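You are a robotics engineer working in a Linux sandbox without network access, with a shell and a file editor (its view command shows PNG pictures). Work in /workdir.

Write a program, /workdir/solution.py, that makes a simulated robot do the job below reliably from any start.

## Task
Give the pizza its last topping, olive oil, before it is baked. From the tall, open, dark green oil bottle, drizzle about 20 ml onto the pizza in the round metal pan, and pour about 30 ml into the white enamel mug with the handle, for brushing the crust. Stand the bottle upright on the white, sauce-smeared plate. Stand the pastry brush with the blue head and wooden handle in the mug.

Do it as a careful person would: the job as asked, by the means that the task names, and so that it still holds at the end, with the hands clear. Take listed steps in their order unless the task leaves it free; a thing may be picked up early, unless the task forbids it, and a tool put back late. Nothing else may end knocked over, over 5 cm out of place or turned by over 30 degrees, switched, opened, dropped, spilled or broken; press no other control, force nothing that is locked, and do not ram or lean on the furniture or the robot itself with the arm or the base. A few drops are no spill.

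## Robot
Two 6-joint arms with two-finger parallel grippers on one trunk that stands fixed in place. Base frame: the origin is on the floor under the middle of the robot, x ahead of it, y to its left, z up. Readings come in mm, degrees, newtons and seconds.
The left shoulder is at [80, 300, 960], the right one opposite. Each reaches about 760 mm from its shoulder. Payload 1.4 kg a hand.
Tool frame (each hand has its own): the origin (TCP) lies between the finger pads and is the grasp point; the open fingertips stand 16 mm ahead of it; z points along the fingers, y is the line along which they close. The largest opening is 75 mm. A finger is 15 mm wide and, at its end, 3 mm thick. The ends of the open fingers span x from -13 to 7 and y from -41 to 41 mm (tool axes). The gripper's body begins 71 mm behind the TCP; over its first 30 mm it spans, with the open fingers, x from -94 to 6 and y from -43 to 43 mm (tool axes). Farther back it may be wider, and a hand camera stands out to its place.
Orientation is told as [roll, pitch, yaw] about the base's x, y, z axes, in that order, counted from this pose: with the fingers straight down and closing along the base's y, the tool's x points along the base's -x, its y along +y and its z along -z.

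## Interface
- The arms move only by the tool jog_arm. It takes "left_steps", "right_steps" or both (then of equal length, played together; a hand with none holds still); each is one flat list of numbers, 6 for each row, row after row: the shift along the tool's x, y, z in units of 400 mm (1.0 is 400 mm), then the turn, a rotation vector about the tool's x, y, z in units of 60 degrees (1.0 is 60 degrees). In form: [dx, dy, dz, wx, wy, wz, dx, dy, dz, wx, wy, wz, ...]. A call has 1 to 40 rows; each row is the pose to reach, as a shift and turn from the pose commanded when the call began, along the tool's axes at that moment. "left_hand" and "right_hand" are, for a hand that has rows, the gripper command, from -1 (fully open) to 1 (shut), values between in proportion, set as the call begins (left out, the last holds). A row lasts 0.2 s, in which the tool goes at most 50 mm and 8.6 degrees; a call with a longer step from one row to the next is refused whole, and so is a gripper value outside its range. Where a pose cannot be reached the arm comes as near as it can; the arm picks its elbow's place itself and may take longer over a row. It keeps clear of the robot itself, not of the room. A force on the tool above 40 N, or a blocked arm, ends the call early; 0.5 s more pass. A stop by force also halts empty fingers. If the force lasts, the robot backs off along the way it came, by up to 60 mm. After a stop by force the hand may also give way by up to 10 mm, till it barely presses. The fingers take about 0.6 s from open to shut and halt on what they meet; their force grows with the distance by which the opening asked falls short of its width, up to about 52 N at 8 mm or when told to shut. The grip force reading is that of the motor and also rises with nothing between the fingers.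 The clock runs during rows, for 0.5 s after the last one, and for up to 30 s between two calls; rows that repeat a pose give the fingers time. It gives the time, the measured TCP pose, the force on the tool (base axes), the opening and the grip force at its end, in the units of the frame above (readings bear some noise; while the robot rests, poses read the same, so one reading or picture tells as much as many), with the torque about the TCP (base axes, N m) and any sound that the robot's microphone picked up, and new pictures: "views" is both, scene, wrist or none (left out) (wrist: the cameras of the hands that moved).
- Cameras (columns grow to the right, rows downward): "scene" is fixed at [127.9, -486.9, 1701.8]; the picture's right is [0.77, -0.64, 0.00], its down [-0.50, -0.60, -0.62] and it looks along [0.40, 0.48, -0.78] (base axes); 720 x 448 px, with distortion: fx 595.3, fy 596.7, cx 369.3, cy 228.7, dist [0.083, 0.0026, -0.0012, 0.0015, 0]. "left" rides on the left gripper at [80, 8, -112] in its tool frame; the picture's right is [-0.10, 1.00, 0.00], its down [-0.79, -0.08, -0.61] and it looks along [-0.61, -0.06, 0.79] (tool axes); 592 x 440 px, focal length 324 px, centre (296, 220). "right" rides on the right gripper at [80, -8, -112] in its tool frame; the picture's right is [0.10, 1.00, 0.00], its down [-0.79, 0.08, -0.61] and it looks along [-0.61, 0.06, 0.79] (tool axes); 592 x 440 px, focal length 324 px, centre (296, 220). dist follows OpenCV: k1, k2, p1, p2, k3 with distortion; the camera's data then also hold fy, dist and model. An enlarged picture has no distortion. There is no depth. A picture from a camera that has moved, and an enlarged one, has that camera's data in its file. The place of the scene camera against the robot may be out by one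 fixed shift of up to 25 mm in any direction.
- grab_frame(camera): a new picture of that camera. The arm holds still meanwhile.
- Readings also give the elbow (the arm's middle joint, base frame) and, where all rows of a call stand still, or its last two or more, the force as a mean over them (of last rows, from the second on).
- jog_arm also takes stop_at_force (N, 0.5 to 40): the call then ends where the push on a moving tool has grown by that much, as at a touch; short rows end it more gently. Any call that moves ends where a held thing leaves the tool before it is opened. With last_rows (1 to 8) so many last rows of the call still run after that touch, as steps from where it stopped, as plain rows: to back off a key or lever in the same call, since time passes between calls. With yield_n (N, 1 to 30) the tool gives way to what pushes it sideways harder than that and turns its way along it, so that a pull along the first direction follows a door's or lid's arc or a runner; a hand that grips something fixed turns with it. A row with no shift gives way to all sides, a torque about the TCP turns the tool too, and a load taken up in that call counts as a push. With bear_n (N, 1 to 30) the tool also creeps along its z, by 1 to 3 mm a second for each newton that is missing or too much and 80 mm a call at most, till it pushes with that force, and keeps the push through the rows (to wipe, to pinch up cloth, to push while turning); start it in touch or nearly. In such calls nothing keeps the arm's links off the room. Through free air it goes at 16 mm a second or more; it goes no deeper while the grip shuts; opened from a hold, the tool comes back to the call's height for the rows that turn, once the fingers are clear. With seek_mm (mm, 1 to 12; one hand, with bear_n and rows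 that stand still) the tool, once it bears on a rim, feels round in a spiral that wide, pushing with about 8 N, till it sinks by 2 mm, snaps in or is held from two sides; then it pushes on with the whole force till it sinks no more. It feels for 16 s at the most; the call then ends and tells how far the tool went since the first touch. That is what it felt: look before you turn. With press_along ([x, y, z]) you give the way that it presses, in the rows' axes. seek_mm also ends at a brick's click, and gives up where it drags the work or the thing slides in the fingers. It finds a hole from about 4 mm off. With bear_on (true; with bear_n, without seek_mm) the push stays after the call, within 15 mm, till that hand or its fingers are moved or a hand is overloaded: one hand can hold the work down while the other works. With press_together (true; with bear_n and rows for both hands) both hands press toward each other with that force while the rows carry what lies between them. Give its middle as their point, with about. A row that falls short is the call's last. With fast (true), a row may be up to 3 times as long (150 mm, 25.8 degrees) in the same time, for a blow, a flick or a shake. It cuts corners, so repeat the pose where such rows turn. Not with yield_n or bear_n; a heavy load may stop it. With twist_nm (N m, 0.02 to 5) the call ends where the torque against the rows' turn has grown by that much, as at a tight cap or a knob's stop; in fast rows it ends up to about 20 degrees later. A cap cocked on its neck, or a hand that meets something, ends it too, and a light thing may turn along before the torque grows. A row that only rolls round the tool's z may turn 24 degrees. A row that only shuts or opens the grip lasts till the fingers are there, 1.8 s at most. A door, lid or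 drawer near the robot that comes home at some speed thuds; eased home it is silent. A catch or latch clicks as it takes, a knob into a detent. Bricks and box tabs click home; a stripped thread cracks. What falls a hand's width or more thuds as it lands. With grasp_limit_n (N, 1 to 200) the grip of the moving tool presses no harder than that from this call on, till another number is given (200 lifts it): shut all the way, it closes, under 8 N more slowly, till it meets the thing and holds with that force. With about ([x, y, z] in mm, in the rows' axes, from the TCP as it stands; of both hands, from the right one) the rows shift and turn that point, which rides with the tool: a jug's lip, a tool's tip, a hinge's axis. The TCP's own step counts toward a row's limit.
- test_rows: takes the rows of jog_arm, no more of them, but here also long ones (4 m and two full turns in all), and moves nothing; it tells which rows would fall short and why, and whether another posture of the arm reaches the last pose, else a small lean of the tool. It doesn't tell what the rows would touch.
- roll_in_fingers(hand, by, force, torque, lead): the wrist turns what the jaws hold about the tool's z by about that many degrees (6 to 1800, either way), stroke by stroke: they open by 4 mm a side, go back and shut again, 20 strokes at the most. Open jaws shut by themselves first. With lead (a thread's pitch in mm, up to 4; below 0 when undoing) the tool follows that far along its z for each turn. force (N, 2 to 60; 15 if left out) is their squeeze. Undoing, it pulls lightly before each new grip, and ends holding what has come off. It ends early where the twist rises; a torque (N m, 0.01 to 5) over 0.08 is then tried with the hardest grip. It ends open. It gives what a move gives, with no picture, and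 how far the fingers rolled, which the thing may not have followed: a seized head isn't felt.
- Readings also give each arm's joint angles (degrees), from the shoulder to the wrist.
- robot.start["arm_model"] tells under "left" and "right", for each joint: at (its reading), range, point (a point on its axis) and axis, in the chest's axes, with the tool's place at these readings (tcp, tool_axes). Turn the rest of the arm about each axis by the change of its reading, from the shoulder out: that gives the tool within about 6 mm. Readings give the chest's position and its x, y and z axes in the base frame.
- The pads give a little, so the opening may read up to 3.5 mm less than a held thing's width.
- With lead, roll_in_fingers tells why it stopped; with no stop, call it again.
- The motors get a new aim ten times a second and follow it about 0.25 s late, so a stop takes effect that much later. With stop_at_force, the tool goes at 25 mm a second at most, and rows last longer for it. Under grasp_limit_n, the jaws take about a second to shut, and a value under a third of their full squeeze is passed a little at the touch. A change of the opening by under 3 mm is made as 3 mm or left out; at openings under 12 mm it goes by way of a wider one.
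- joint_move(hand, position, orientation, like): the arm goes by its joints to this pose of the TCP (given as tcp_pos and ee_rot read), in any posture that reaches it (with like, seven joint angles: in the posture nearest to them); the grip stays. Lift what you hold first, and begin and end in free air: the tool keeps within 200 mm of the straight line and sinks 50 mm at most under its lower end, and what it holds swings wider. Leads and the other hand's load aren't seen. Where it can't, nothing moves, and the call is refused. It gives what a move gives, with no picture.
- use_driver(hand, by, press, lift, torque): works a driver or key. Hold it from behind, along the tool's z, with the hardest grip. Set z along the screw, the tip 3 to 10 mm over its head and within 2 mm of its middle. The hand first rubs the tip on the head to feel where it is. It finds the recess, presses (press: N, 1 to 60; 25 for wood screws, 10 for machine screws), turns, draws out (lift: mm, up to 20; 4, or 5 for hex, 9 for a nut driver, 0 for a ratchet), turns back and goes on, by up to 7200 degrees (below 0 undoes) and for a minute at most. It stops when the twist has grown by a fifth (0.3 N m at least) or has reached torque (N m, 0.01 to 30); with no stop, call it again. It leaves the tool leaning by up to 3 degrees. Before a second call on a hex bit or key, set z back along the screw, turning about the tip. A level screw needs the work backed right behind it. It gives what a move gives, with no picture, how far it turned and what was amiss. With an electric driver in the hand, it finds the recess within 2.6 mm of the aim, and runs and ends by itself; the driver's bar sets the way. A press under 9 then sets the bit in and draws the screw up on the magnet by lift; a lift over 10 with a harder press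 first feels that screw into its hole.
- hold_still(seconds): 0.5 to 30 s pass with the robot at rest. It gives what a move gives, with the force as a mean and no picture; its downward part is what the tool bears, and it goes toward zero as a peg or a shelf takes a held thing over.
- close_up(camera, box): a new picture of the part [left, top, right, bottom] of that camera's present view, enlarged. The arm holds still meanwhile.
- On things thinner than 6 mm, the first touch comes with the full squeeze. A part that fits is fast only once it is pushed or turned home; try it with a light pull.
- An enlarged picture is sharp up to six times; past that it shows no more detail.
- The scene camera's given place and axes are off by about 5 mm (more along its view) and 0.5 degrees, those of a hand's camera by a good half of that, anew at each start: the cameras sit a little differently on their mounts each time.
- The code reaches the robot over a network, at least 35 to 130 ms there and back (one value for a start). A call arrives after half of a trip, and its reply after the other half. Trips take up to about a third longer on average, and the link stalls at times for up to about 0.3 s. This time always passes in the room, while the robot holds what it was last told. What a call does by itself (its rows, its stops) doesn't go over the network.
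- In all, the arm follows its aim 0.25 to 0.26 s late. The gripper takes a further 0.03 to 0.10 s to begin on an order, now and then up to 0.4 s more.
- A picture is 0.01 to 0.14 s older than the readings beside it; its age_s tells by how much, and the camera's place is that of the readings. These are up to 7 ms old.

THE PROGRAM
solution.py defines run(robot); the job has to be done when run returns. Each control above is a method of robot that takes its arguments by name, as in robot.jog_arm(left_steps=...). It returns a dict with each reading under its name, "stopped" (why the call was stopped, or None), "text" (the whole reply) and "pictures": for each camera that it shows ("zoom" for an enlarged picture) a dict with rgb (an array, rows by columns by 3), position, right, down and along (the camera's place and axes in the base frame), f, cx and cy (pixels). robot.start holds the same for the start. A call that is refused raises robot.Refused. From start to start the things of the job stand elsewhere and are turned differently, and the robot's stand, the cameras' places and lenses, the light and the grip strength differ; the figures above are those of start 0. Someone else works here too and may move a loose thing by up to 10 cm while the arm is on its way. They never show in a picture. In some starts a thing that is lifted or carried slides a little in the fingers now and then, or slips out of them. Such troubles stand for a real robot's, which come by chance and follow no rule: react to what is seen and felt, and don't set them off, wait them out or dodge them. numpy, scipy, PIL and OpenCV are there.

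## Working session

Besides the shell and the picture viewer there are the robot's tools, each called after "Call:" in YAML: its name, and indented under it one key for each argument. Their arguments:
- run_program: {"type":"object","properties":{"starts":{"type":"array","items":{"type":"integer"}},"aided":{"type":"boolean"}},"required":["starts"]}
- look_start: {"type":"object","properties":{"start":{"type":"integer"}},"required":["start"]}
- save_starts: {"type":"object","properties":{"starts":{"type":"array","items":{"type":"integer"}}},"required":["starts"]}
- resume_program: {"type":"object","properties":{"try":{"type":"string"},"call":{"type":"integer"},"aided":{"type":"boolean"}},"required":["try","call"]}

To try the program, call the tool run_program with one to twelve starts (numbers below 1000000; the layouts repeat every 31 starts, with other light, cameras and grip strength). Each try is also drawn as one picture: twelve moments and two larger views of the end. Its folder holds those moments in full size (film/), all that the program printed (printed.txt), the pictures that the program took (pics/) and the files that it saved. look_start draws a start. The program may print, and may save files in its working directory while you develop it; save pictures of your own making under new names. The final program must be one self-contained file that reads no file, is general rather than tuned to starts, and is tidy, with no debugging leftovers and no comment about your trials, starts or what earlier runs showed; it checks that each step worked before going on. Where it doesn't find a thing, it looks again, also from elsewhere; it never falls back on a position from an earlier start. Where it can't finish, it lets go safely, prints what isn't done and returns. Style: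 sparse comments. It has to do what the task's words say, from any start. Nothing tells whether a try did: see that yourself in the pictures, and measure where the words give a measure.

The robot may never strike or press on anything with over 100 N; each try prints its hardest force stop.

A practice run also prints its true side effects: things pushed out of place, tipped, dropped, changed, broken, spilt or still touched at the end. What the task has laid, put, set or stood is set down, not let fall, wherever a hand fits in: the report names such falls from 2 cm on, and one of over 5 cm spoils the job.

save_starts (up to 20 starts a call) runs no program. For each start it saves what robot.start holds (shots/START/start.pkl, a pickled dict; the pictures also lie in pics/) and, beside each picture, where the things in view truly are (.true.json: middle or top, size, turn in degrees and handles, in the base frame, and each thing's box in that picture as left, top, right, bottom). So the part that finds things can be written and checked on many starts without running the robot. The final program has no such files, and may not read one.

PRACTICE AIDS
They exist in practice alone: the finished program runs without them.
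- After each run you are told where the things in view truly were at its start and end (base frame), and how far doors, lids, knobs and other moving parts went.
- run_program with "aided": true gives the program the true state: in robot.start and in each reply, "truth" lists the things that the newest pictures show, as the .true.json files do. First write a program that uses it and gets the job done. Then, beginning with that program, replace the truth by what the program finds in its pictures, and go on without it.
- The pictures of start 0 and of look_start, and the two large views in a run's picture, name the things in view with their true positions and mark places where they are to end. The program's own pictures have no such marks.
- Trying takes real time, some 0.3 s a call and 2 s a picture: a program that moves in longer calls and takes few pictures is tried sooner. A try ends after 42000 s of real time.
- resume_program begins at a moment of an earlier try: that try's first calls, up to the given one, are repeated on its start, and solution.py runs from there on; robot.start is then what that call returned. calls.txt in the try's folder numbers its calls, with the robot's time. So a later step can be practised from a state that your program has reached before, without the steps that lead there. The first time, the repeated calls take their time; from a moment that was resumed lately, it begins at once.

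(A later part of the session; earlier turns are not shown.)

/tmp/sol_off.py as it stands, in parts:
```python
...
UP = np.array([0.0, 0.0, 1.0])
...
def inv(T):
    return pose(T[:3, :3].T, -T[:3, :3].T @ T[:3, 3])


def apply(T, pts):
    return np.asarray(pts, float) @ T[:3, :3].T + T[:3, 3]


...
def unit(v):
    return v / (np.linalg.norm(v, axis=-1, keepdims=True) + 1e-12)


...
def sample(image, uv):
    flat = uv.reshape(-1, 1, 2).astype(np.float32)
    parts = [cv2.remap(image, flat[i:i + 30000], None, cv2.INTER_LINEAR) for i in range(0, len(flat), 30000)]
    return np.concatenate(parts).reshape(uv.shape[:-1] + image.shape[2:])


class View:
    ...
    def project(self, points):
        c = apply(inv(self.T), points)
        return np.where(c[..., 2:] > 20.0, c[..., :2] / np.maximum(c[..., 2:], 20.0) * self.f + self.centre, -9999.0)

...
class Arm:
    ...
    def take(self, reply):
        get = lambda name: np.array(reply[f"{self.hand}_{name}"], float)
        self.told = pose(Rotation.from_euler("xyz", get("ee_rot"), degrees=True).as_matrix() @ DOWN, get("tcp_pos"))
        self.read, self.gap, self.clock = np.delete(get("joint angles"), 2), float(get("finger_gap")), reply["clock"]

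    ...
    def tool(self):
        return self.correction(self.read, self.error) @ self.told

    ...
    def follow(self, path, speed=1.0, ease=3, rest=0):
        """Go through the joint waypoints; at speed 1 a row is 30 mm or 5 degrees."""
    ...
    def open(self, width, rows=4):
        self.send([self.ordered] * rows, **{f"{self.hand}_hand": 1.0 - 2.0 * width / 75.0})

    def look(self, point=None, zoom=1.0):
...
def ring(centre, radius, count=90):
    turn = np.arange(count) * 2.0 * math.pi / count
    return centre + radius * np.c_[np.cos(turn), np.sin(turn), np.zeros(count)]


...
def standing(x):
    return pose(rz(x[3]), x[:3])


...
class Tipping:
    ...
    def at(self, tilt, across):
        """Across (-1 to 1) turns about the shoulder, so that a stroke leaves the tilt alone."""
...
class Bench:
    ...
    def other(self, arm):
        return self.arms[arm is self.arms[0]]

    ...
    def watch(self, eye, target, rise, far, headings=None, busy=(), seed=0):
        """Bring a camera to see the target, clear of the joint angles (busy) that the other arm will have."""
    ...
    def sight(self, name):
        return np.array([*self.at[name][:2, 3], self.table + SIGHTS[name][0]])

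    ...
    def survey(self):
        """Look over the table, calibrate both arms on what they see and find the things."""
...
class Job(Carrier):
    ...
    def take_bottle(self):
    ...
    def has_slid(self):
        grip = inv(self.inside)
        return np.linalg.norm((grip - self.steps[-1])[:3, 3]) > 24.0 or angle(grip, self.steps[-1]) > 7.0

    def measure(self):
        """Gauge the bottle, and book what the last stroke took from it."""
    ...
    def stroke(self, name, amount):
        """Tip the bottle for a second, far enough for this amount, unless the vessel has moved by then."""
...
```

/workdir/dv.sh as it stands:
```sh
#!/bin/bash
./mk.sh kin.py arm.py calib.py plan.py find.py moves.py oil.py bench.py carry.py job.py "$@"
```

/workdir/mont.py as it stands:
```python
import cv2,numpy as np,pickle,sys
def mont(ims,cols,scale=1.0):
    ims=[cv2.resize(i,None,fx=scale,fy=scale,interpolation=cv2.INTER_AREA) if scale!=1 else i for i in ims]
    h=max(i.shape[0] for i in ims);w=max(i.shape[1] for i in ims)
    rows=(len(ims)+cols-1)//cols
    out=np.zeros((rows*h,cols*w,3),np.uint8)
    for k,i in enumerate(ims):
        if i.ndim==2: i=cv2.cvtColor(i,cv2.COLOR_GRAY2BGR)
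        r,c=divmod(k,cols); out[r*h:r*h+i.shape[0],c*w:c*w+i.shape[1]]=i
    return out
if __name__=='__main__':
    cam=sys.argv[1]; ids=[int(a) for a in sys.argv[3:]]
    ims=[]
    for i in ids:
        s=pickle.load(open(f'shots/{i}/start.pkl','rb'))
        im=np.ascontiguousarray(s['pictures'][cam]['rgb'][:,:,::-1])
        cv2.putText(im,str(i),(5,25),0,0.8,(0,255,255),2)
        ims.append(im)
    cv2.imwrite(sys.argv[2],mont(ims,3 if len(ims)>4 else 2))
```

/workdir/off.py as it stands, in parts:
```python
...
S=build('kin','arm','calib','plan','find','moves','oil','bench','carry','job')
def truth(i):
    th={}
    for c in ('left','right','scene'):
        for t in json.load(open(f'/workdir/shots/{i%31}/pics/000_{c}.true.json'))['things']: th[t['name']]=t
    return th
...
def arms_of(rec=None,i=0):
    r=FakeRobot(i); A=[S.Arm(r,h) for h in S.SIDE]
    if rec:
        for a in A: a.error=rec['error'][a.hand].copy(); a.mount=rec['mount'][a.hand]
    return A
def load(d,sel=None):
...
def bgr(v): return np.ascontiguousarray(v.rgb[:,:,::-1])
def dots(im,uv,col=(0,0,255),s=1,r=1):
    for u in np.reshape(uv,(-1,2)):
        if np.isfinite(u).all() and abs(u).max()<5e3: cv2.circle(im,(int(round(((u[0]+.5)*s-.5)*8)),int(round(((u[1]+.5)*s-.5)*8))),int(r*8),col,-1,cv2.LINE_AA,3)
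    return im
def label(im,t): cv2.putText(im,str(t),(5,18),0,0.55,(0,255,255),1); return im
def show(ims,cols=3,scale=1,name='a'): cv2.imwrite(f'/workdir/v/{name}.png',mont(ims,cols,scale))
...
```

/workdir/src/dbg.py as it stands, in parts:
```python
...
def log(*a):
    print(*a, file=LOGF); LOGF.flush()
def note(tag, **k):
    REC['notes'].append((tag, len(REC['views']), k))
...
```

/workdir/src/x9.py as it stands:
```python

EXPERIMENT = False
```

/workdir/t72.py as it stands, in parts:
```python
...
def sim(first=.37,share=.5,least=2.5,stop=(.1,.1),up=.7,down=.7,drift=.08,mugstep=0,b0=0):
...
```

View /workdir/runs/022_start63/film.png

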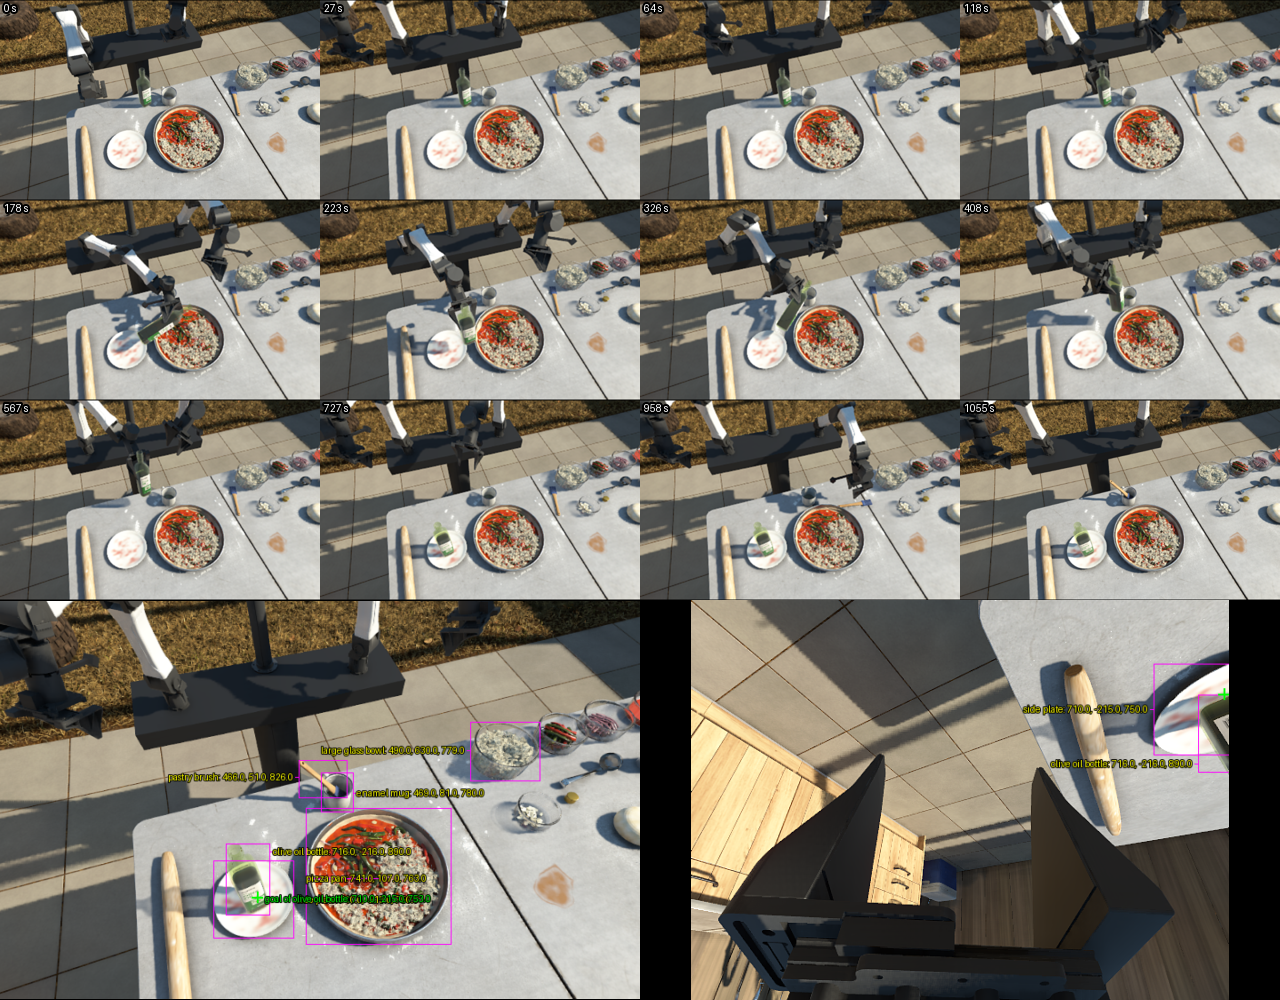

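```bash
cd /workdir; cat > t85.py <<'EOF'
from off import *
rec=pickle.load(open(sys.argv[1]+'/rec.pkl','rb')); A=arms_of(rec); a=A[0]; K=None
for i,(n,k,r) in enumerate(rec['calls']):
    for t in r.get('truth') or ():
        if t['name']=='pastry brush': K=t
    if int(sys.argv[2])<=i<=int(sys.argv[3]):
        if 'left_tcp_pos' not in r: print(i,n,K['centre'],K['yaw'],K['tilt']); continue
        a.take(r); T=a.tool(); B=S.standing([*K['centre'],K['yaw']]); R=B[:3,:3].T@T[:3,:3]
        print(i,n,'L' if 'left_steps' in k else 'R',len(k.get('left_steps',()))//6,k.get('left_hand',''),'gap %.1f F %.0f'%(a.gap,r['left_gripper_force']),T[:3,3],'lean %.0f roll %.0f'%(np.degrees(np.arcsin(R[0,2])),np.degrees(np.arcsin(R[2,1]))),'tip',S.apply(S.inv(B)@T,[0,0,14]),r['left_ft_force'],(r['stopped'] or '')[:50],[l for l in r['text'].split('\n') if 'sound' in l or 'heard' in l])
EOF
python t85.py runs/022_start63 336 426 | cut -c1-230
```

```text
336 jog_arm L 2  gap 74.8 F 0 [605.2 334.7 802. ] lean -0 roll -10 tip [-78.    3.4  42.2] [6.1, 0.3, 0.5]  []
337 grab_frame [584.0, 410.0, 746.0] 110.0 0
338 jog_arm L 4 -0.17333333333333334 gap 43.8 F 0 [605.1 334.6 801.6] lean 0 roll -10 tip [-78.1   3.5  41.8] [-2.1, -0.8, 0.7]  []
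339 jog_arm L 6  gap 43.8 F 0 [607.1 338.6 764.6] lean 0 roll -10 tip [-75.    0.3   4.8] [-6.3, -1.1, 1.1]  []
340 jog_arm L 3  gap 43.8 F 0 [608.2 339.5 762.4] lean 0 roll -10 tip [-74.5  -1.1   2.6] [2.0, 0.3, 3.3]  []
341 jog_arm L 3  gap 43.9 F 0 [608.1 339.4 762.1] lean -0 roll -10 tip [-74.6  -1.    2.3] [-1.0, 0.9, 5.4]  []
342 jog_arm L 4 0.30666666666666664 gap 26.0 F 1 [604.5 338.3 760.4] lean -0 roll -9 tip [-74.5   3.    0.6] [0.7, -0.7, 5.8]  []
343 jog_arm L 3  gap 26.0 F 1 [604.6 338.3 760.2] lean -0 roll -9 tip [-74.5   2.9   0.4] [-4.1, 0.3, 7.4]  []
344 jog_arm L 6 1.0 gap 16.9 F 53 [606.3 338.7 759.7] lean -0 roll -10 tip [-73.8  -0.6  -0.1] [-4.4, -0.7, 6.2]  []
345 jog_arm L 9  gap 16.9 F 53 [596.8 336.3 837.7] lean -0 roll -9 tip [-75.9  -1.    1.9] [1.1, 0.5, -2.0]  []
346 jog_arm R 0  gap 16.8 F 53 [596.9 336.  838.4] lean -0 roll -9 tip [-75.8  -0.1   1.6] [0.3, 0.2, -2.4]  []
347 jog_arm L 21  gap 0.0 F 41 [604.2 284.1 902.2] lean -11 roll -12 tip [-69.6  -7.7 142.9] [-5.0, -1.3, -0.7] stopped in row 5 (left hand): the held thing left  []
348 joint_move R 0  gap 0.0 F 40 [604.4 284.  902.3] lean -11 roll -12 tip [-69.8  -7.9 143.1] [-2.6, -0.4, -0.1]  []
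349 jog_arm L 4  gap 0.0 F 41 [604.4 284.  902.3] lean -11 roll -12 tip [-69.8  -7.9 143.1] [-1.4, 0.5, -0.6]  []
350 jog_arm L 4 -0.17333333333333334 gap 44.2 F 0 [604.2 284.  902.3] lean -11 roll -12 tip [-69.8  -7.7 143. ] [1.6, 0.5, 0.2]  []
351 jog_arm L 14  gap 44.2 F 0 [ 597.   301.3 1002.4] lean -11 roll -15 tip [-52.2  -1.5 243.3] [3.1, -0.2, 0.4]  []
352 jog_arm L 4 -1.0 gap 75.0 F 0 [596.9 301.3 998.6] lean -11 roll -14 tip [-52.3  -1.3 239.5] [2.4, -1.0, 0.9]  []
353 jog_arm R 0  gap 75.0 F 0 [596.9 301.3 998.7] lean -11 roll -14 tip [-52.2  -1.3 239.6] [3.1, 1.0, 1.0]  []
354 jog_arm R 0  gap 75.0 F 0 [596.9 301.3 998.7] lean -11 roll -14 tip [-52.2  -1.3 239.6] [3.2, 0.6, 0.5]  []
355 jog_arm R 0  gap 75.0 F 0 [597.  301.2 997.9] lean -11 roll -15 tip [-52.3  -1.4 238.8] [1.8, 0.8, 0.8]  []
356 jog_arm L 19  gap 75.0 F 0 [ 296.1  472.9 1065.4] lean 11 roll 0 tip [129.9 296.7 306.3] [3.3, 2.0, 3.0]  []
357 jog_arm L 13  gap 75.0 F 0 [ 509.8  296.6 1014.4] lean 4 roll -12 tip [-51.8  86.7 254.9] [-4.7, 0.5, -2.9]  []
358 grab_frame [599.0, 351.0, 746.0] 91.0 0
359 jog_arm L 9  gap 75.0 F 0 [589.3 301.5 864.9] lean 15 roll -10 tip [-45.7   8.1 105.5] [-7.7, 0.7, 0.2]  []
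360 grab_frame [599.0, 351.0, 746.0] 91.0 0
361 jog_arm L 7  gap 75.0 F 0 [596.  308.4 804.6] lean 15 roll -10 tip [-38.9   1.4  45.3] [-0.1, -0.8, 0.9]  []
362 jog_arm L 2  gap 75.0 F 0 [594.7 309.7 797.7] lean 15 roll -9 tip [-37.7   2.8  38.4] [-6.8, 0.5, -0.9]  []
363 jog_arm L 2  gap 75.0 F 0 [594.  310.1 794.5] lean 15 roll -9 tip [-37.2   3.5  35.1] [3.3, -0.4, -1.3]  []
364 jog_arm L 2  gap 75.0 F 0 [594.4 310.1 799.8] lean 15 roll -9 tip [-37.2   3.2  40.5] [-3.2, 0.4, -1.3]  []
365 jog_arm L 2  gap 75.0 F 0 [596.7 308.4 803.8] lean 15 roll -10 tip [-38.9   0.7  44.5] [5.5, -0.4, -1.2]  []
366 grab_frame [599.0, 351.0, 746.0] 91.0 0
367 jog_arm L 4 -0.17333333333333334 gap 43.9 F 0 [596.8 308.8 803.8] lean 15 roll -10 tip [-38.5   0.6  44.5] [0.3, -0.4, -2.1]  []
368 jog_arm L 6  gap 43.9 F 0 [607.  314.7 779.2] lean 15 roll -12 tip [-32.8 -10.2  20. ] [-3.1, 0.4, 1.0]  []
369 jog_arm L 3  gap 43.9 F 0 [606.3 315.1 767.5] lean 15 roll -11 tip [-32.4  -9.3   8.3] [-6.1, 0.3, 1.2]  []
370 jog_arm L 3  gap 43.9 F 0 [606.8 315.6 764.3] lean 15 roll -11 tip [-31.9  -9.9   5. ] [-1.9, 0.2, 0.9]  []
371 jog_arm L 2  gap 43.9 F 0 [606.7 315.6 763.8] lean 15 roll -11 tip [-32.   -9.8   4.6] [-1.8, -1.0, 4.1]  []
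372 jog_arm L 4 0.30666666666666664 gap 26.0 F 0 [607.  315.6 763.2] lean 15 roll -12 tip [-32.2  -7.    3.9] [-1.5, -0.8, 2.7]  []
373 jog_arm L 3  gap 26.1 F 0 [607.3 315.7 762.4] lean 14 roll -12 tip [-32.1  -7.4   3.1] [-2.7, -1.2, 6.0]  []
374 jog_arm L 6 1.0 gap 16.0 F 53 [608.1 315.3 761.4] lean 15 roll -12 tip [-33.2  -3.7   2.2] [-4.5, -0.6, 4.1]  []
375 jog_arm L 9  gap 0.0 F 41 [595.7 304.6 831.2] lean 16 roll -11 tip [-30.3  -5.5  71.9] [-0.4, -0.3, -0.1] stopped in row 8 (left hand): the held thing left  []
376 joint_move R 0  gap 0.0 F 40 [595.7 304.7 831.2] lean 16 roll -11 tip [-30.2  -5.5  71.9] [1.6, 0.4, -0.3]  []
377 jog_arm L 4  gap 0.0 F 40 [595.7 304.7 831.3] lean 16 roll -11 tip [-30.2  -5.5  72. ] [0.1, 0.2, 0.2]  []
378 jog_arm L 4 -0.17333333333333334 gap 44.2 F 0 [595.3 304.8 831.4] lean 16 roll -11 tip [-30.2  -4.9  72.1] [-4.8, 0.9, -0.9]  []
379 jog_arm L 13  gap 44.2 F 0 [582.1 283.6 924.7] lean 16 roll -10 tip [-53.1   5.3 165.3] [5.7, 0.5, 0.1]  []
380 jog_arm L 4 -1.0 gap 75.0 F 0 [582.1 283.5 924.5] lean 16 roll -10 tip [-53.1   5.3 165.2] [6.9, 0.0, 0.4]  []
381 jog_arm R 0  gap 75.0 F 0 [582.1 283.5 924.5] lean 16 roll -10 tip [-53.1   5.3 165.2] [7.4, 0.2, 0.6]  []
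382 jog_arm R 0  gap 75.0 F 0 [582.  283.5 924.6] lean 16 roll -10 tip [-53.2   5.4 165.2] [8.2, -0.3, 0.4]  []
383 jog_arm L 17  gap 75.0 F 0 [ 296.4  473.3 1066.5] lean 13 roll -0 tip [ 94.4 312.9 307.4] [3.4, 2.4, 2.9]  []
384 jog_arm L 16  gap 75.0 F 0 [ 518.7  254.8 1008.8] lean 12 roll -12 tip [-91.4  62.9 249.4] [-2.0, -0.2, -0.4]  []
385 grab_frame [597.0, 339.0, 746.0] 82.0 0
386 jog_arm L 9  gap 75.0 F 0 [579.7 293.4 861.9] lean 15 roll -10 tip [-43.9   8.3 102.6] [-2.8, 0.3, 0.7]  []
387 grab_frame [597.0, 339.0, 746.0] 82.0 0
388 jog_arm L 7  gap 75.0 F 0 [586.7 300.1 804.1] lean 15 roll -10 tip [-36.4   2.3  44.8] [-0.7, -0.2, 1.5]  []
389 jog_arm L 2  gap 75.0 F 0 [585.3 300.1 799.2] lean 15 roll -10 tip [-36.5   3.9  39.8] [-12.1, 0.2, 0.8]  []
390 jog_arm L 2  gap 75.0 F 0 [587.8 300.3 803.2] lean 15 roll -10 tip [-36.    1.3  43.8] [-6.7, -1.0, 0.1]  []
391 jog_arm L 2  gap 75.0 F 0 [587.7 300.1 801.2] lean 15 roll -10 tip [-36.3   1.4  41.8] [3.3, 0.0, 0.1]  []
392 jog_arm L 2  gap 75.0 F 0 [586.2 300.1 800. ] lean 15 roll -10 tip [-36.4   3.   40.7] [2.5, -0.2, -0.5]  []
393 grab_frame [597.0, 339.0, 746.0] 82.0 0
394 jog_arm L 4 -0.17333333333333334 gap 43.9 F 0 [586.1 300.5 799.8] lean 15 roll -10 tip [-36.1   3.1  40.5] [3.4, 0.1, 0.1]  []
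395 jog_arm L 6  gap 43.9 F 0 [594.5 301.1 771.6] lean 15 roll -11 tip [-34.2  -5.4  12.3] [-3.2, -0.2, 2.3]  []
396 jog_arm L 3  gap 43.9 F 0 [594.  301.5 763.8] lean 15 roll -11 tip [-34.   -4.8   4.5] [-0.2, -0.4, 1.9]  []
397 jog_arm L 3  gap 43.9 F 0 [594.  301.6 763.5] lean 15 roll -11 tip [-33.9  -4.8   4.2] [-3.1, -0.3, 4.4]  []
398 jog_arm L 4 0.30666666666666664 gap 26.0 F 0 [592.  301.7 762.1] lean 15 roll -10 tip [-34.   -2.7   2.7] [-3.2, -0.8, 4.3]  []
399 jog_arm L 3  gap 26.1 F 0 [592.1 301.5 761.7] lean 15 roll -10 tip [-34.2  -2.9   2.4] [-8.1, 0.0, 5.9]  []
400 jog_arm L 6 1.0 gap 16.0 F 53 [596.5 301.2 761.5] lean 15 roll -11 tip [-34.2  -5.1   2.3] [-3.4, -0.2, 4.8]  []
401 jog_arm L 9  gap 0.0 F 40 [582.2 290.9 839.7] lean 15 roll -10 tip [-20.1  -5.9  80.4] [1.5, 0.4, 0.4] stopped in row 9 (left hand): the held thing left  []
402 joint_move R 0  gap 0.0 F 39 [582.2 290.9 839.7] lean 15 roll -10 tip [-20.1  -5.9  80.4] [0.4, 0.4, 0.3]  []
403 jog_arm L 4  gap 0.0 F 40 [582.2 290.9 839.7] lean 15 roll -10 tip [-20.1  -5.9  80.4] [-0.2, 0.5, -0.4]  []
404 jog_arm L 4 -0.17333333333333334 gap 44.5 F 0 [582.3 290.8 839.7] lean 15 roll -10 tip [-20.1  -6.   80.4] [-3.6, -0.5, -0.2]  []
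405 jog_arm L 11  gap 44.5 F 0 [565.4 272.6 933.2] lean 15 roll -9 tip [-41.2   7.2 173.8] [-1.9, 0.9, -1.4]  []
406 jog_arm L 4 -1.0 gap 75.0 F 0 [565.5 272.6 933.4] lean 15 roll -9 tip [-41.2   7.1 174. ] [-1.8, -0.1, -1.7]  []
407 jog_arm R 0  gap 75.0 F 0 [565.5 272.6 933.5] lean 15 roll -9 tip [-41.2   7.1 174.1] [-0.3, 1.4, -1.1]  []
408 jog_arm R 0  gap 75.0 F 0 [565.5 272.6 933.5] lean 15 roll -9 tip [-41.2   7.1 174.1] [-1.0, 0.5, -0.5]  []
409 jog_arm L 16  gap 75.0 F 0 [ 297.3  473.1 1065.2] lean 14 roll -0 tip [104.1 307.2 306.1] [1.6, 0.2, 0.9]  []
410 jog_arm L 12  gap 75.0 F 0 [ 488.1  307.6 1015.5] lean 1 roll -14 tip [-25.2  87.5 256.1] [-5.7, 0.0, -2.1]  []
411 grab_frame [583.0, 315.0, 746.0] 79.0 0
412 jog_arm L 11  gap 75.0 F 0 [563.2 268.2 860.8] lean 15 roll -10 tip [-46.1   8.2 101.5] [-2.4, 0.2, 1.0]  []
413 grab_frame [583.0, 315.0, 746.0] 79.0 0
414 jog_arm L 7  gap 75.0 F 0 [572.6 276.3 802.9] lean 15 roll -10 tip [-36.3   0.4  43.6] [0.4, -0.4, 2.4]  []
415 grab_frame [583.0, 315.0, 746.0] 79.0 0
416 jog_arm L 4 -0.17333333333333334 gap 43.9 F 0 [572.2 276.5 802. ] lean 15 roll -10 tip [-36.3   0.9  42.7] [-2.4, -0.1, 1.2]  []
417 jog_arm L 6  gap 43.9 F 0 [576.5 280.3 764.7] lean 15 roll -10 tip [-31.7  -2.6   5.4] [-4.2, -0.3, 2.0]  []
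418 jog_arm L 3  gap 43.9 F 0 [576.4 280.1 763.5] lean 15 roll -10 tip [-31.9  -2.6   4.1] [-2.6, -1.3, 4.6]  []
419 jog_arm L 2  gap 44.1 F 0 [576.3 280.  763.3] lean 15 roll -10 tip [-32.1  -2.5   4. ] [-1.8, 0.0, 6.9]  []
420 jog_arm L 4 0.30666666666666664 gap 26.1 F 0 [574.4 280.8 761.6] lean 15 roll -10 tip [-31.6  -0.4   2.2] [-6.7, 0.5, 6.5]  []
421 jog_arm L 2  gap 26.3 F 1 [574.4 280.7 761.4] lean 15 roll -10 tip [-31.8  -0.5   2. ] [-6.7, 0.1, 9.2]  []
422 jog_arm L 6 1.0 gap 16.2 F 53 [574.8 280.6 760.6] lean 15 roll -10 tip [-32.   -5.2   1.2] [-6.2, -0.1, 7.2]  []
423 jog_arm L 9  gap 16.1 F 53 [563.9 270.9 835. ] lean 15 roll -9 tip [-34.5  -6.    3.6] [-1.4, 0.4, -2.9]  []
424 jog_arm R 0  gap 16.0 F 53 [564.2 270.9 835.5] lean 15 roll -9 tip [-33.6  -5.5   3.2] [1.5, 0.2, -2.1]  []
425 jog_arm L 17  gap 16.0 F 53 [ 464.4   41.5 1002.3] lean -49 roll -4 tip [-20.7  -2.6  25.5] [-2.6, 0.8, -0.1]  []
426 grab_frame [468.0, 51.0, 968.0] 69.0 65
```

```bash
cd /workdir; for f in t*.py; do echo "$f: $(grep -c . $f) $(grep -oE "mug[a-z_]*" $f | sort | uniq -c | tr '\n' ' ')"; done | grep mug; head -c 600 src/x10.py; python - <<'EOF'
import sys; sys.path.insert(0,'/workdir')
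from off import truth
for k,v in truth(0).items():
    if 'mug' in k or 'bottle' in k: print(v)
EOF
```

```text
t16.py: 11       2 mug       1 mugc 
t17.py: 23       2 mug       1 mugc 
t18.py: 24       2 mug       1 mugc 
t19.py: 27       1 mug       1 mugc 
t21.py: 28       2 mug       1 mugc 
t22.py: 22       7 mug       1 mugc 
t23.py: 12       1 mug 
t25.py: 13       1 mug       1 mug_options 
t27.py: 74       7 mug 
t28.py: 22       2 mug       1 mugc 
t29.py: 14       4 mug 
t3.py: 63       1 mug       1 mugc 
t38.py: 25       1 mug 
t39.py: 14       1 mug 
t41.py: 18       3 mug       1 mugc 
t42.py: 14       2 mug       1 mugc 
t51.py: 21       1 mug 
t52.py: 23       1 mug 
t56.py: 19       2 mug 
t69.py: 12       1 mug 
t7.py: 12       1 mug       1 mugc 
t71.py: 21       9 mug 
t72.py: 22       7 mugstep 
t73.py: 13       1 mug 
t78.py: 3       2 mug 
t8.py: 40       1 mug       1 mugc 
t80.py: 23       1 mug 
t9.py: 38       1 mug       1 mugc 


def run(robot):
    import pickle
    arms = [Arm(robot, h) for h in SIDE]
    for a in arms: rise(a, 1085.0)
    for a in sorted(arms, key=lambda arm: -abs(arm.told[1, 3])): a.follow([REST])
    rng = np.random.default_rng(0); out = []
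    def clear(h, q):
        s = balls(h, q, 75); p, r = s[:, :3], s[:, 3]
        stand = np.linalg.norm(np.maximum(abs(p[:-3] - STAND) - STAND_HALF, 0), axis=1) - r[:-3]
        return min(stand.min(), (np.hypot(p[:, 0] + 50, p[:, 1]) - r).min() - 40, gaps(s[:-10], s[-4:]).min() + 10, (np.linalg.norm(p[:-7] - shoulder_of(h), axis=1) - r[:-7]).min() - 55), ({'name': 'olive oil bottle', 'centre': [521.0, -288.0, 884.0], 'size': [62.0, 62.0, 288.0], 'yaw': -53.0, 'tilt': 0, 'foot_top_z': [740.0, 1028.0], 'box': [441, 285, 500, 403]}
{'name': 'enamel mug', 'centre': [405.0, -54.0, 780.0], 'size': [118.0, 86.0, 80.0], 'yaw': -98.0, 'tilt': 0, 'foot_top_z': [740.0, 820.0], 'handles': [[397.0, -110.0, 791.0]], 'box': [289, 276, 341, 342]}
{'name': 'mug', 'top': [407.0, -39.0, 744.0], 'size': [57.0, 57.0], 'yaw': -98.0}
```

```bash
cd /workdir; cat t78.py; echo; cat t71.py; echo; cat t72.py; ls runs; grep -l "mug" runs/*/printed.txt | head -30
```

```text
from t27 import *
for i in range(31):
    w=world(i); print(i,w['B'][:2,3].round(),round(S.heading_of(w['B'][:,0])%90),'pan',w['pan'][:2],'mug',w['mug'][:2].round(),'plate',w['plate'][:2],'K',w['K'][:2,3],round(S.heading_of(w['K'][:,0])))

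from off import *
np.set_printoptions(precision=3)
R=pickle.load(open('/tmp/strokes.pkl','rb'))
for r in R:
    g=S.inv(r['inside']); r['gz']=g[2,3]; r['gx']=g[0,3]; r['gz2']=r['after_inside'][2]; r['gx2']=r['after_inside'][0]
    r['turn']=S.rotvec(r['grip'][:3,:3]@g[:3,:3].T)[1]; r['mug']=r['name']=='mug'; r['skew']=90-abs(r['spin']); r['res']=r['extra']-S.extra_tilt(r['amount'])
    r['side']=np.sign(r['spin'])*S.SIDE[r['hand']]; r['d']=r['after']-r['late']; r['missz']=r['miss'][2]; r['one']=1
    r['dz']=r['gz2']-r['gz']; r['V']=r['volume']/100
    T=S.fk(r['hand'],r['q']); r['pitch']=np.degrees(np.arcsin(-T[2,2])); r['q5']=r['q'][4];r['q4']=r['q'][3]; r['reach']=np.linalg.norm((T[:3,3]-S.shoulder_of(r['hand']))[:2])/100
    r['rollx']=S.rotvec(r['inside'][:3,:3].T@r['seen'][:3,:3])[0]*np.sign(r['spin'])
def fit(keys,within=True):
    X=np.array([[r[k] for k in keys] for r in R],float).reshape(len(R),-1); y=np.array([r['res'] for r in R]); runs=sorted({r['run'] for r in R})
    D=np.array([[r['run']==u for u in runs] for r in R],float) if within else np.ones((len(R),1))
    A=np.c_[X,D]; c=np.linalg.lstsq(A,y,rcond=None)[0]; e=y-A@c; s=np.sqrt((e@e)/(len(y)-A.shape[1])); se=s*np.sqrt(np.diag(np.linalg.pinv(A.T@A)))
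    de=np.array([e[i]-e[i-1] for i in range(1,len(R)) if R[i]['run']==R[i-1]['run']])
    print('s %.3f step %.3f'%(s,de.std()),*['%s %.3f±%.3f'%(k,a,b) for k,a,b in zip(keys,c,se)]); return e
if __name__=='__main__':
  fit([]); 
  for k in 'mug gz gx gz2 gx2 turn skew d late after missz dz V pitch q5 q4 reach rollx extra'.split(): fit([k])
  fit(['mug','gz']);fit(['mug','gz2']); fit(['mug','gz2','V']); fit(['mug','gz','dz','V','late']); fit(['mug','gz','dz','V','late','skew','turn','gx','extra'])
  fit(['mug','gz','dz','V','late','skew','turn','gx'],False)

import numpy as np,itertools
rng=np.random.default_rng(0); N=20000
et=lambda a:1.6+(np.maximum(a,.8)/3.1)**(1/2.3)
def sim(first=.37,share=.5,least=2.5,stop=(.1,.1),up=.7,down=.7,drift=.08,mugstep=0,b0=0):
    rng=np.random.default_rng(0)
    b=rng.normal(-.17,.22,N); bias=np.full(N,b0,float); rough=np.where(rng.random(N)<.4,1.5,.8); g=rng.normal(0,.45,N); out=[];cnt=0
    for D,st in zip((20,30),stop):
        got=np.zeros(N); g0=g.copy(); book=np.zeros(N)
        if D==30: b+=rng.normal(.35,.25,N); bias+=mugstep
        for k in range(14):
            act=D-book>=st*D; want=np.maximum(least,(first if k==0 else share)*(D-book)); ex=et(want)+bias
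            e=rng.standard_t(6,N)*.125*rough; a=3.1*np.maximum(ex-b-e-1.6,0)**2.3*act; gn=np.where(act,rng.normal(0,.45,N),g); m=a+gn-g; g=gn
            got+=a; book+=m; err=ex-et(m)-bias
            bias+=act*(np.where(err>0,up,down)*err-drift); b+=act*(rng.normal(0,.07,N)*rough-.0075*a); cnt=cnt+act
        out.append((got-D)/D*100)
    o=np.array(out); w=abs(o).max(0)
    return 'n %.1f  >15%% %.3f >20%% %.3f >25%% %.3f  mean %.1f %.1f'%(cnt.mean(),(w>15).mean(),(w>20).mean(),(w>25).mean(),*o.mean(1))
print('now',sim())
for k in [dict(least=1.8),dict(least=1.3),dict(up=.45),dict(up=.45,down=.85),dict(up=.45,least=1.8),dict(up=.45,least=1.8,drift=.04),dict(up=.45,least=1.8,drift=.04,share=.42),dict(up=.45,least=1.8,drift=.04,share=.42,first=.3),
  dict(up=.45,least=2.2,drift=.04,share=.42,first=.3,mugstep=.1),dict(up=.45,least=2.0,drift=.05,share=.45,first=.3,mugstep=.15,stop=(.09,.08)),dict(up=.35,down=.7,least=2.0,drift=.04,share=.45,first=.3,mugstep=.15,stop=(.09,.08)),
  dict(up=.45,down=.7,least=1.5,drift=.05,share=.4,first=.3,mugstep=.15,stop=(.08,.08)),dict(up=.45,down=.7,least=2,drift=.05,share=.4,first=.3,mugstep=.15,stop=(.1,.1))]:
    print(sim(**k),k)
003_start0
004_start0
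004_start1
004_start19
004_start3
005_start0
006_start0
007_start0
008_start0
008_start1
008_start19
009_start24
009_start26
009_start9
010_start0
010_start1
010_start19
011_start0
011_start1
011_start19
012_start0
012_start1
012_start19
012_start20
013_start0
013_start1
013_start19
013_start20
014_start0
014_start19
014_start20
014_start24
014_start26
014_start5
015_start0
015_start2
015_start20
015_start24
015_start26
015_start5
016_start0
017_start33
017_start34
017_start35
017_start37
017_start38
017_start39
017_start40
017_start41
017_start42
017_start47
017_start55
017_start60
018_start35
018_start37
018_start39
018_start41
019_start42
019_start43
019_start44
019_start45
019_start46
019_start47
020_start43
020_start47
020_start48
020_start49
020_start52
020_start53
021_start47
021_start48
021_start54
021_start56
021_start58
021_start59
022_start61
022_start63
022_start66
022_start68
022_start70
022_start72
runs/003_start0/printed.txt
runs/014_start0/printed.txt
runs/014_start19/printed.txt
runs/014_start20/printed.txt
runs/014_start24/printed.txt
runs/014_start26/printed.txt
runs/014_start5/printed.txt
runs/015_start0/printed.txt
runs/015_start2/printed.txt
runs/015_start20/printed.txt
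runs/015_start24/printed.txt
runs/015_start26/printed.txt
runs/015_start5/printed.txt
runs/017_start33/printed.txt
runs/017_start34/printed.txt
runs/017_start38/printed.txt
runs/017_start39/printed.txt
runs/017_start40/printed.txt
runs/017_start55/printed.txt
runs/017_start60/printed.txt
runs/018_start35/printed.txt
runs/018_start37/printed.txt
runs/018_start39/printed.txt
runs/018_start41/printed.txt
runs/019_start42/printed.txt
runs/019_start43/printed.txt
runs/019_start44/printed.txt
runs/019_start45/printed.txt
runs/019_start46/printed.txt
runs/019_start47/printed.txt
```

```bash
cd /workdir; cat >> t72.py <<'EOF'
print()
for st in ((.09,.09),(.08,.06),(.07,.05),(.06,.04)):
    print(sim(up=.45,down=.8,least=2,drift=.05,share=.45,first=.33,stop=st),st)
EOF
python t72.py | tail -4
cat > src/x11.py <<'EOF'


def _run(robot):
    job = Job(robot); job.survey(); job.take_bottle(); job.measure()
    eye = job.other(job.holder)
    def shot():
        for up, head in ((58.0, None),):
            if job.watch(eye, job.sight("mug") - 30 * UP, (up, 4.0), (230.0, 25.0), head):
                eye.follow([eye.aim], rest=3)
                v = eye.look(job.sight("mug") - 35 * UP, 2.5)
                note("mug", poured=sum(job.strokes["mug"]), view=v.n, mug=job.at["mug"], table=job.table)
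                print(v.n, sum(job.strokes["mug"]))
    shot()
    for k in range(8):
        job.stroke("mug", (10.0, 15.0, 22.0)[min(k, 2)]); job.measure(); shot()
        if sum(job.strokes["mug"]) > 120 or job.has_slid(): break
EOF
./dv.sh dbg.py x9.py x8.py x11.py
```

```text
n 10.1  >15% 0.038 >20% 0.020 >25% 0.013  mean -2.1 -4.3 (0.09, 0.09)
n 10.7  >15% 0.042 >20% 0.022 >25% 0.014  mean -1.2 -1.6 (0.08, 0.06)
n 11.0  >15% 0.045 >20% 0.024 >25% 0.015  mean -0.2 -0.6 (0.07, 0.05)
n 11.3  >15% 0.050 >20% 0.026 >25% 0.016  mean 0.7 0.4 (0.06, 0.04)
2038 ../solution.py
```

Call:
run_program:
  starts: [68]
  aided: true

```text
start 68: the program ran to its end; ended at 509 s after 183 calls; force stops 0; side effects: olive oil is still touched; picture: runs/023_start68/film.png
truly, at the start (base frame, mm): olive oil bottle middle [521.0, -189.0, 884.0], turned -41.0 degrees; pizza pan middle [691.0, 57.0, 763.0], turned 90.0 degrees; enamel mug middle [383.0, -51.0, 780.0], turned 178.0 degrees; side plate middle [683.0, -321.0, 750.0], turned 0.0 degrees; pastry brush middle [612.0, 368.0, 746.0], turned 179.0 degrees; mug top [398.0, -51.0, 744.0], turned 178.0 degrees; green pepper strip middle [553.0, 46.0, 757.0], turned 90.0 degrees; red pepper strip middle [557.0, 92.0, 756.0], turned 90.0 degrees; green pepper strip middle [566.0, 2.0, 757.0], turned 90.0 degrees; green pepper strip middle [580.0, 86.0, 759.0], turned 90.0 degrees; onion sliver middle [576.0, 18.0, 755.0], turned 90.0 degrees; red pepper strip middle [587.0, 139.0, 756.0], turned 90.0 degrees; red pepper strip middle [592.0, 113.0, 756.0], turned 90.0 degrees; red pepper strip middle [589.0, 43.0, 757.0], turned 90.0 degrees; green pepper strip middle [596.0, 92.0, 756.0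], turned 90.0 degrees; green pepper strip middle [596.0, 165.0, 761.0], turned 90.0 degrees
truly, at the end (base frame, mm): olive oil bottle middle [474.0, 0.0, 1005.0], turned -24.0 degrees; pizza pan middle [691.0, 57.0, 763.0], turned 90.0 degrees; enamel mug middle [383.0, -51.0, 780.0], turned 178.0 degrees; side plate middle [683.0, -321.0, 750.0], turned 0.0 degrees; pastry brush middle [612.0, 368.0, 746.0], turned 179.0 degrees; mug top [398.0, -51.0, 744.0], turned 178.0 degrees; green pepper strip middle [553.0, 46.0, 757.0], turned 90.0 degrees; green pepper strip middle [566.0, 2.0, 757.0], turned 90.0 degrees; red pepper strip middle [557.0, 92.0, 756.0], turned 90.0 degrees; green pepper strip middle [601.0, 16.0, 757.0], turned 90.0 degrees; red pepper strip middle [589.0, 43.0, 757.0], turned 90.0 degrees; red pepper strip middle [604.0, -36.0, 756.0], turned 90.0 degrees; green pepper strip middle [616.0, 4.0, 762.0], turned 73.0 degrees; green pepper strip middle [580.0, 86.0, 759.0], turned 90.0 degrees; green pepper strip middle [623.0, -4.0, 759.0], turned 90.0 degrees; green pepper strip middle [612.0, 73.0, 760.0], turned 90.0 degrees
30 0
34 6.826166864366826
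38 15.840488152022317
42 30.351479192225383
46 52.4791014803842
50 77.82722437931221
54 96.71049908803002
58 115.702089592998
62 138.93317541285484
```

```bash
cd /workdir; cat > t86.py <<'EOF'
from off import *
rec,A,V=load('runs/023_start68',lambda k,e:e['by'][0]=='shot')
N=[n[2] for n in rec['notes'] if n[0]=='mug']
show([label(bgr(V[n['view']]),'%.0f ml'%n['poured']) for n in N],3,0.8)
print([ (V[n['view']].rgb.shape,V[n['view']].f) for n in N][:2])
EOF
python t86.py
```

```text
[((440, 592, 3), 811.1), ((440, 592, 3), 811.1)]
```

View /workdir/v/a.png

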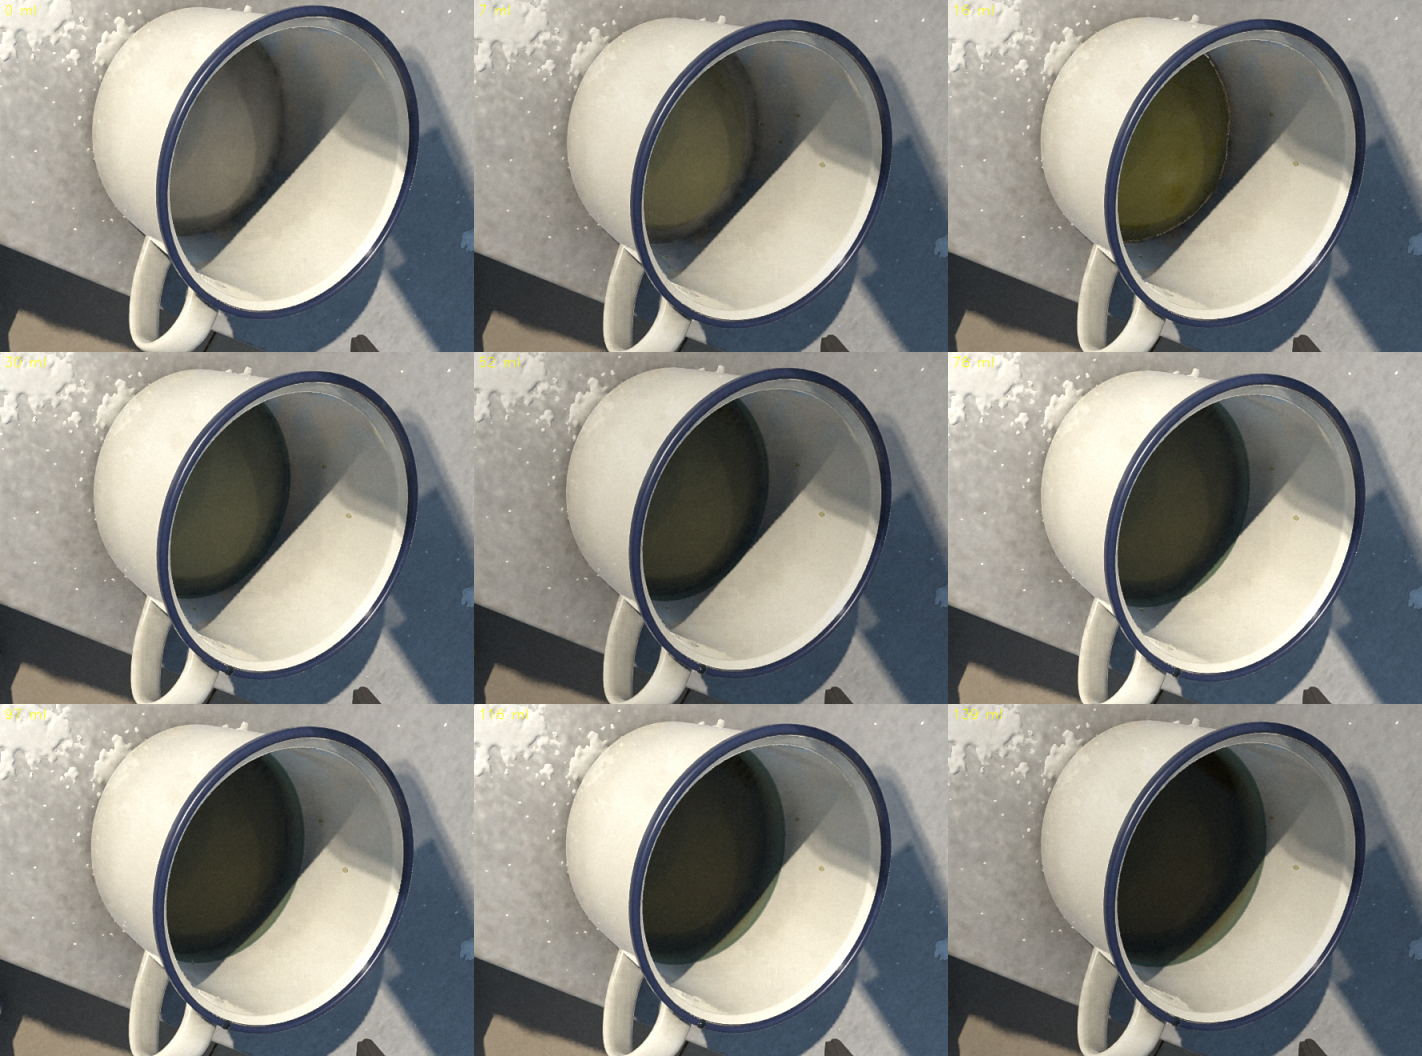

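```bash
cd /workdir; cat > t87.py <<'EOF'
from off import *
from scipy.optimize import minimize
rec,A,V=load('runs/023_start68',lambda k,e:e['by'][0]=='shot')
N=[n[2] for n in rec['notes'] if n[0]=='mug']; ims=[]; rows=[]
for n in N[3:]:
    v=V[n['view']]; c=n['mug'][:3,3].copy(); g=cv2.GaussianBlur(v.log.mean(2),(0,0),1.0)
    blue=cv2.GaussianBlur((v.log[...,2]-v.log[...,0]-.5*v.log.mean(2)).astype(np.float32),(0,0),1.5)
    # rim: dark blue torus, centre line radius 41.2 at height 78.2
    def rim(x,R=41.2):
        p=lambda r:S.sample(g,v.project(S.ring(c+x+78.2*S.UP,r,180)))
        return -(np.minimum(p(R+3.2),9)+p(R-3.2)-p(R+.8)-p(R-.8)).mean()
    best=min((minimize(rim,np.array([a,b,0.]),method='Nelder-Mead',options=dict(initial_simplex=np.array([a,b,0.])+np.vstack([np.zeros(3),np.eye(3)*1.5]))) for a in(-3,0,3) for b in(-3,0,3)),key=lambda r:r.fun)
    f=c+best.x; away=S.unit((f-v.T[:3,3])*[1,1,0]); out=[]
    def edge(z,r):
        P=S.ring(f+z*S.UP,r,360); k=S.unit((P-f)*[1,1,0])@away>0.45; P=P[k]
        return (S.sample(g,v.project(P+.5*S.UP))-S.sample(g,v.project(P-.5*S.UP))).mean()
    zs=np.arange(2,45,.1)
    for r in (36,37,38,39,40,41):
        e=[edge(z,r) for z in zs]; out.append((r,zs[np.argmax(e)],max(e)))
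    print('%.0f'%n['poured'],best.x,*['r%d z%.1f %.2f'%o for o in out],sep=' | '); rows.append([n['poured']]+[o[1] for o in out])
    im=bgr(v); dots(im,v.project(S.ring(f+78.2*S.UP,41.2,60))); dots(im,v.project(S.ring(f+out[3][1]*S.UP,39,60)),(0,255,255)); dots(im,v.project(S.ring(f+15*S.UP,41,60)),(255,0,255)); ims.append(im)
rows=np.array(rows)
for k,r in enumerate((36,37,38,39,40,41)):
    p=np.polyfit(rows[:,k+1],rows[:,0],1); print(r,'gauge ml/mm %.2f'%p[0],'cylinder %.2f'%(np.pi*r*r/1000),'floor %.1f'%(-p[1]/p[0]),'resid',rows[:,0]-np.polyval(p,rows[:,k+1]))
show(ims[::5],2,1.2)
EOF
python t87.py
```

```text
30 | [-0.5  1.5  7.8] | r36 z14.1 0.18 | r37 z12.4 0.18 | r38 z10.8 0.18 | r39 z9.2 0.16 | r40 z7.6 0.15 | r41 z6.0 0.13
52 | [-0.7  1.8  7.9] | r36 z18.2 0.30 | r37 z16.7 0.30 | r38 z15.0 0.29 | r39 z13.5 0.27 | r40 z11.9 0.25 | r41 z10.4 0.23
78 | [-0.4  1.7  7.6] | r36 z22.7 0.27 | r37 z21.1 0.28 | r38 z19.5 0.27 | r39 z18.0 0.25 | r40 z16.4 0.23 | r41 z15.0 0.21
97 | [-0.2  2.4  7.6] | r36 z26.2 0.27 | r37 z24.6 0.28 | r38 z23.1 0.27 | r39 z21.5 0.25 | r40 z20.0 0.23 | r41 z18.5 0.21
116 | [-0.8  1.7  7.7] | r36 z29.6 0.29 | r37 z28.1 0.30 | r38 z26.5 0.29 | r39 z25.0 0.27 | r40 z23.6 0.24 | r41 z22.1 0.22
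139 | [-1.2 -0.4  5.6] | r36 z33.2 0.27 | r37 z31.7 0.28 | r38 z30.2 0.28 | r39 z28.7 0.27 | r40 z27.2 0.25 | r41 z25.7 0.23
36 gauge ml/mm 5.64 cylinder 4.07 floor 8.9 resid [ 0.8 -0.2 -0.2 -1.  -1.2  1.7]
37 gauge ml/mm 5.59 cylinder 4.30 floor 7.2 resid [ 1.2 -0.8 -0.  -0.7 -1.3  1.8]
38 gauge ml/mm 5.56 cylinder 4.54 floor 5.5 resid [ 0.9 -0.3 -0.  -1.1 -1.   1.6]
39 gauge ml/mm 5.54 cylinder 4.78 floor 3.9 resid [ 1.1 -0.6 -0.2 -0.7 -1.1  1.6]
40 gauge ml/mm 5.49 cylinder 5.03 floor 2.2 resid [ 1.  -0.5  0.1 -0.8 -1.6  1.9]
41 gauge ml/mm 5.47 cylinder 5.28 floor 0.7 resid [ 1.3 -0.6 -0.5 -0.8 -1.5  2.1]
```

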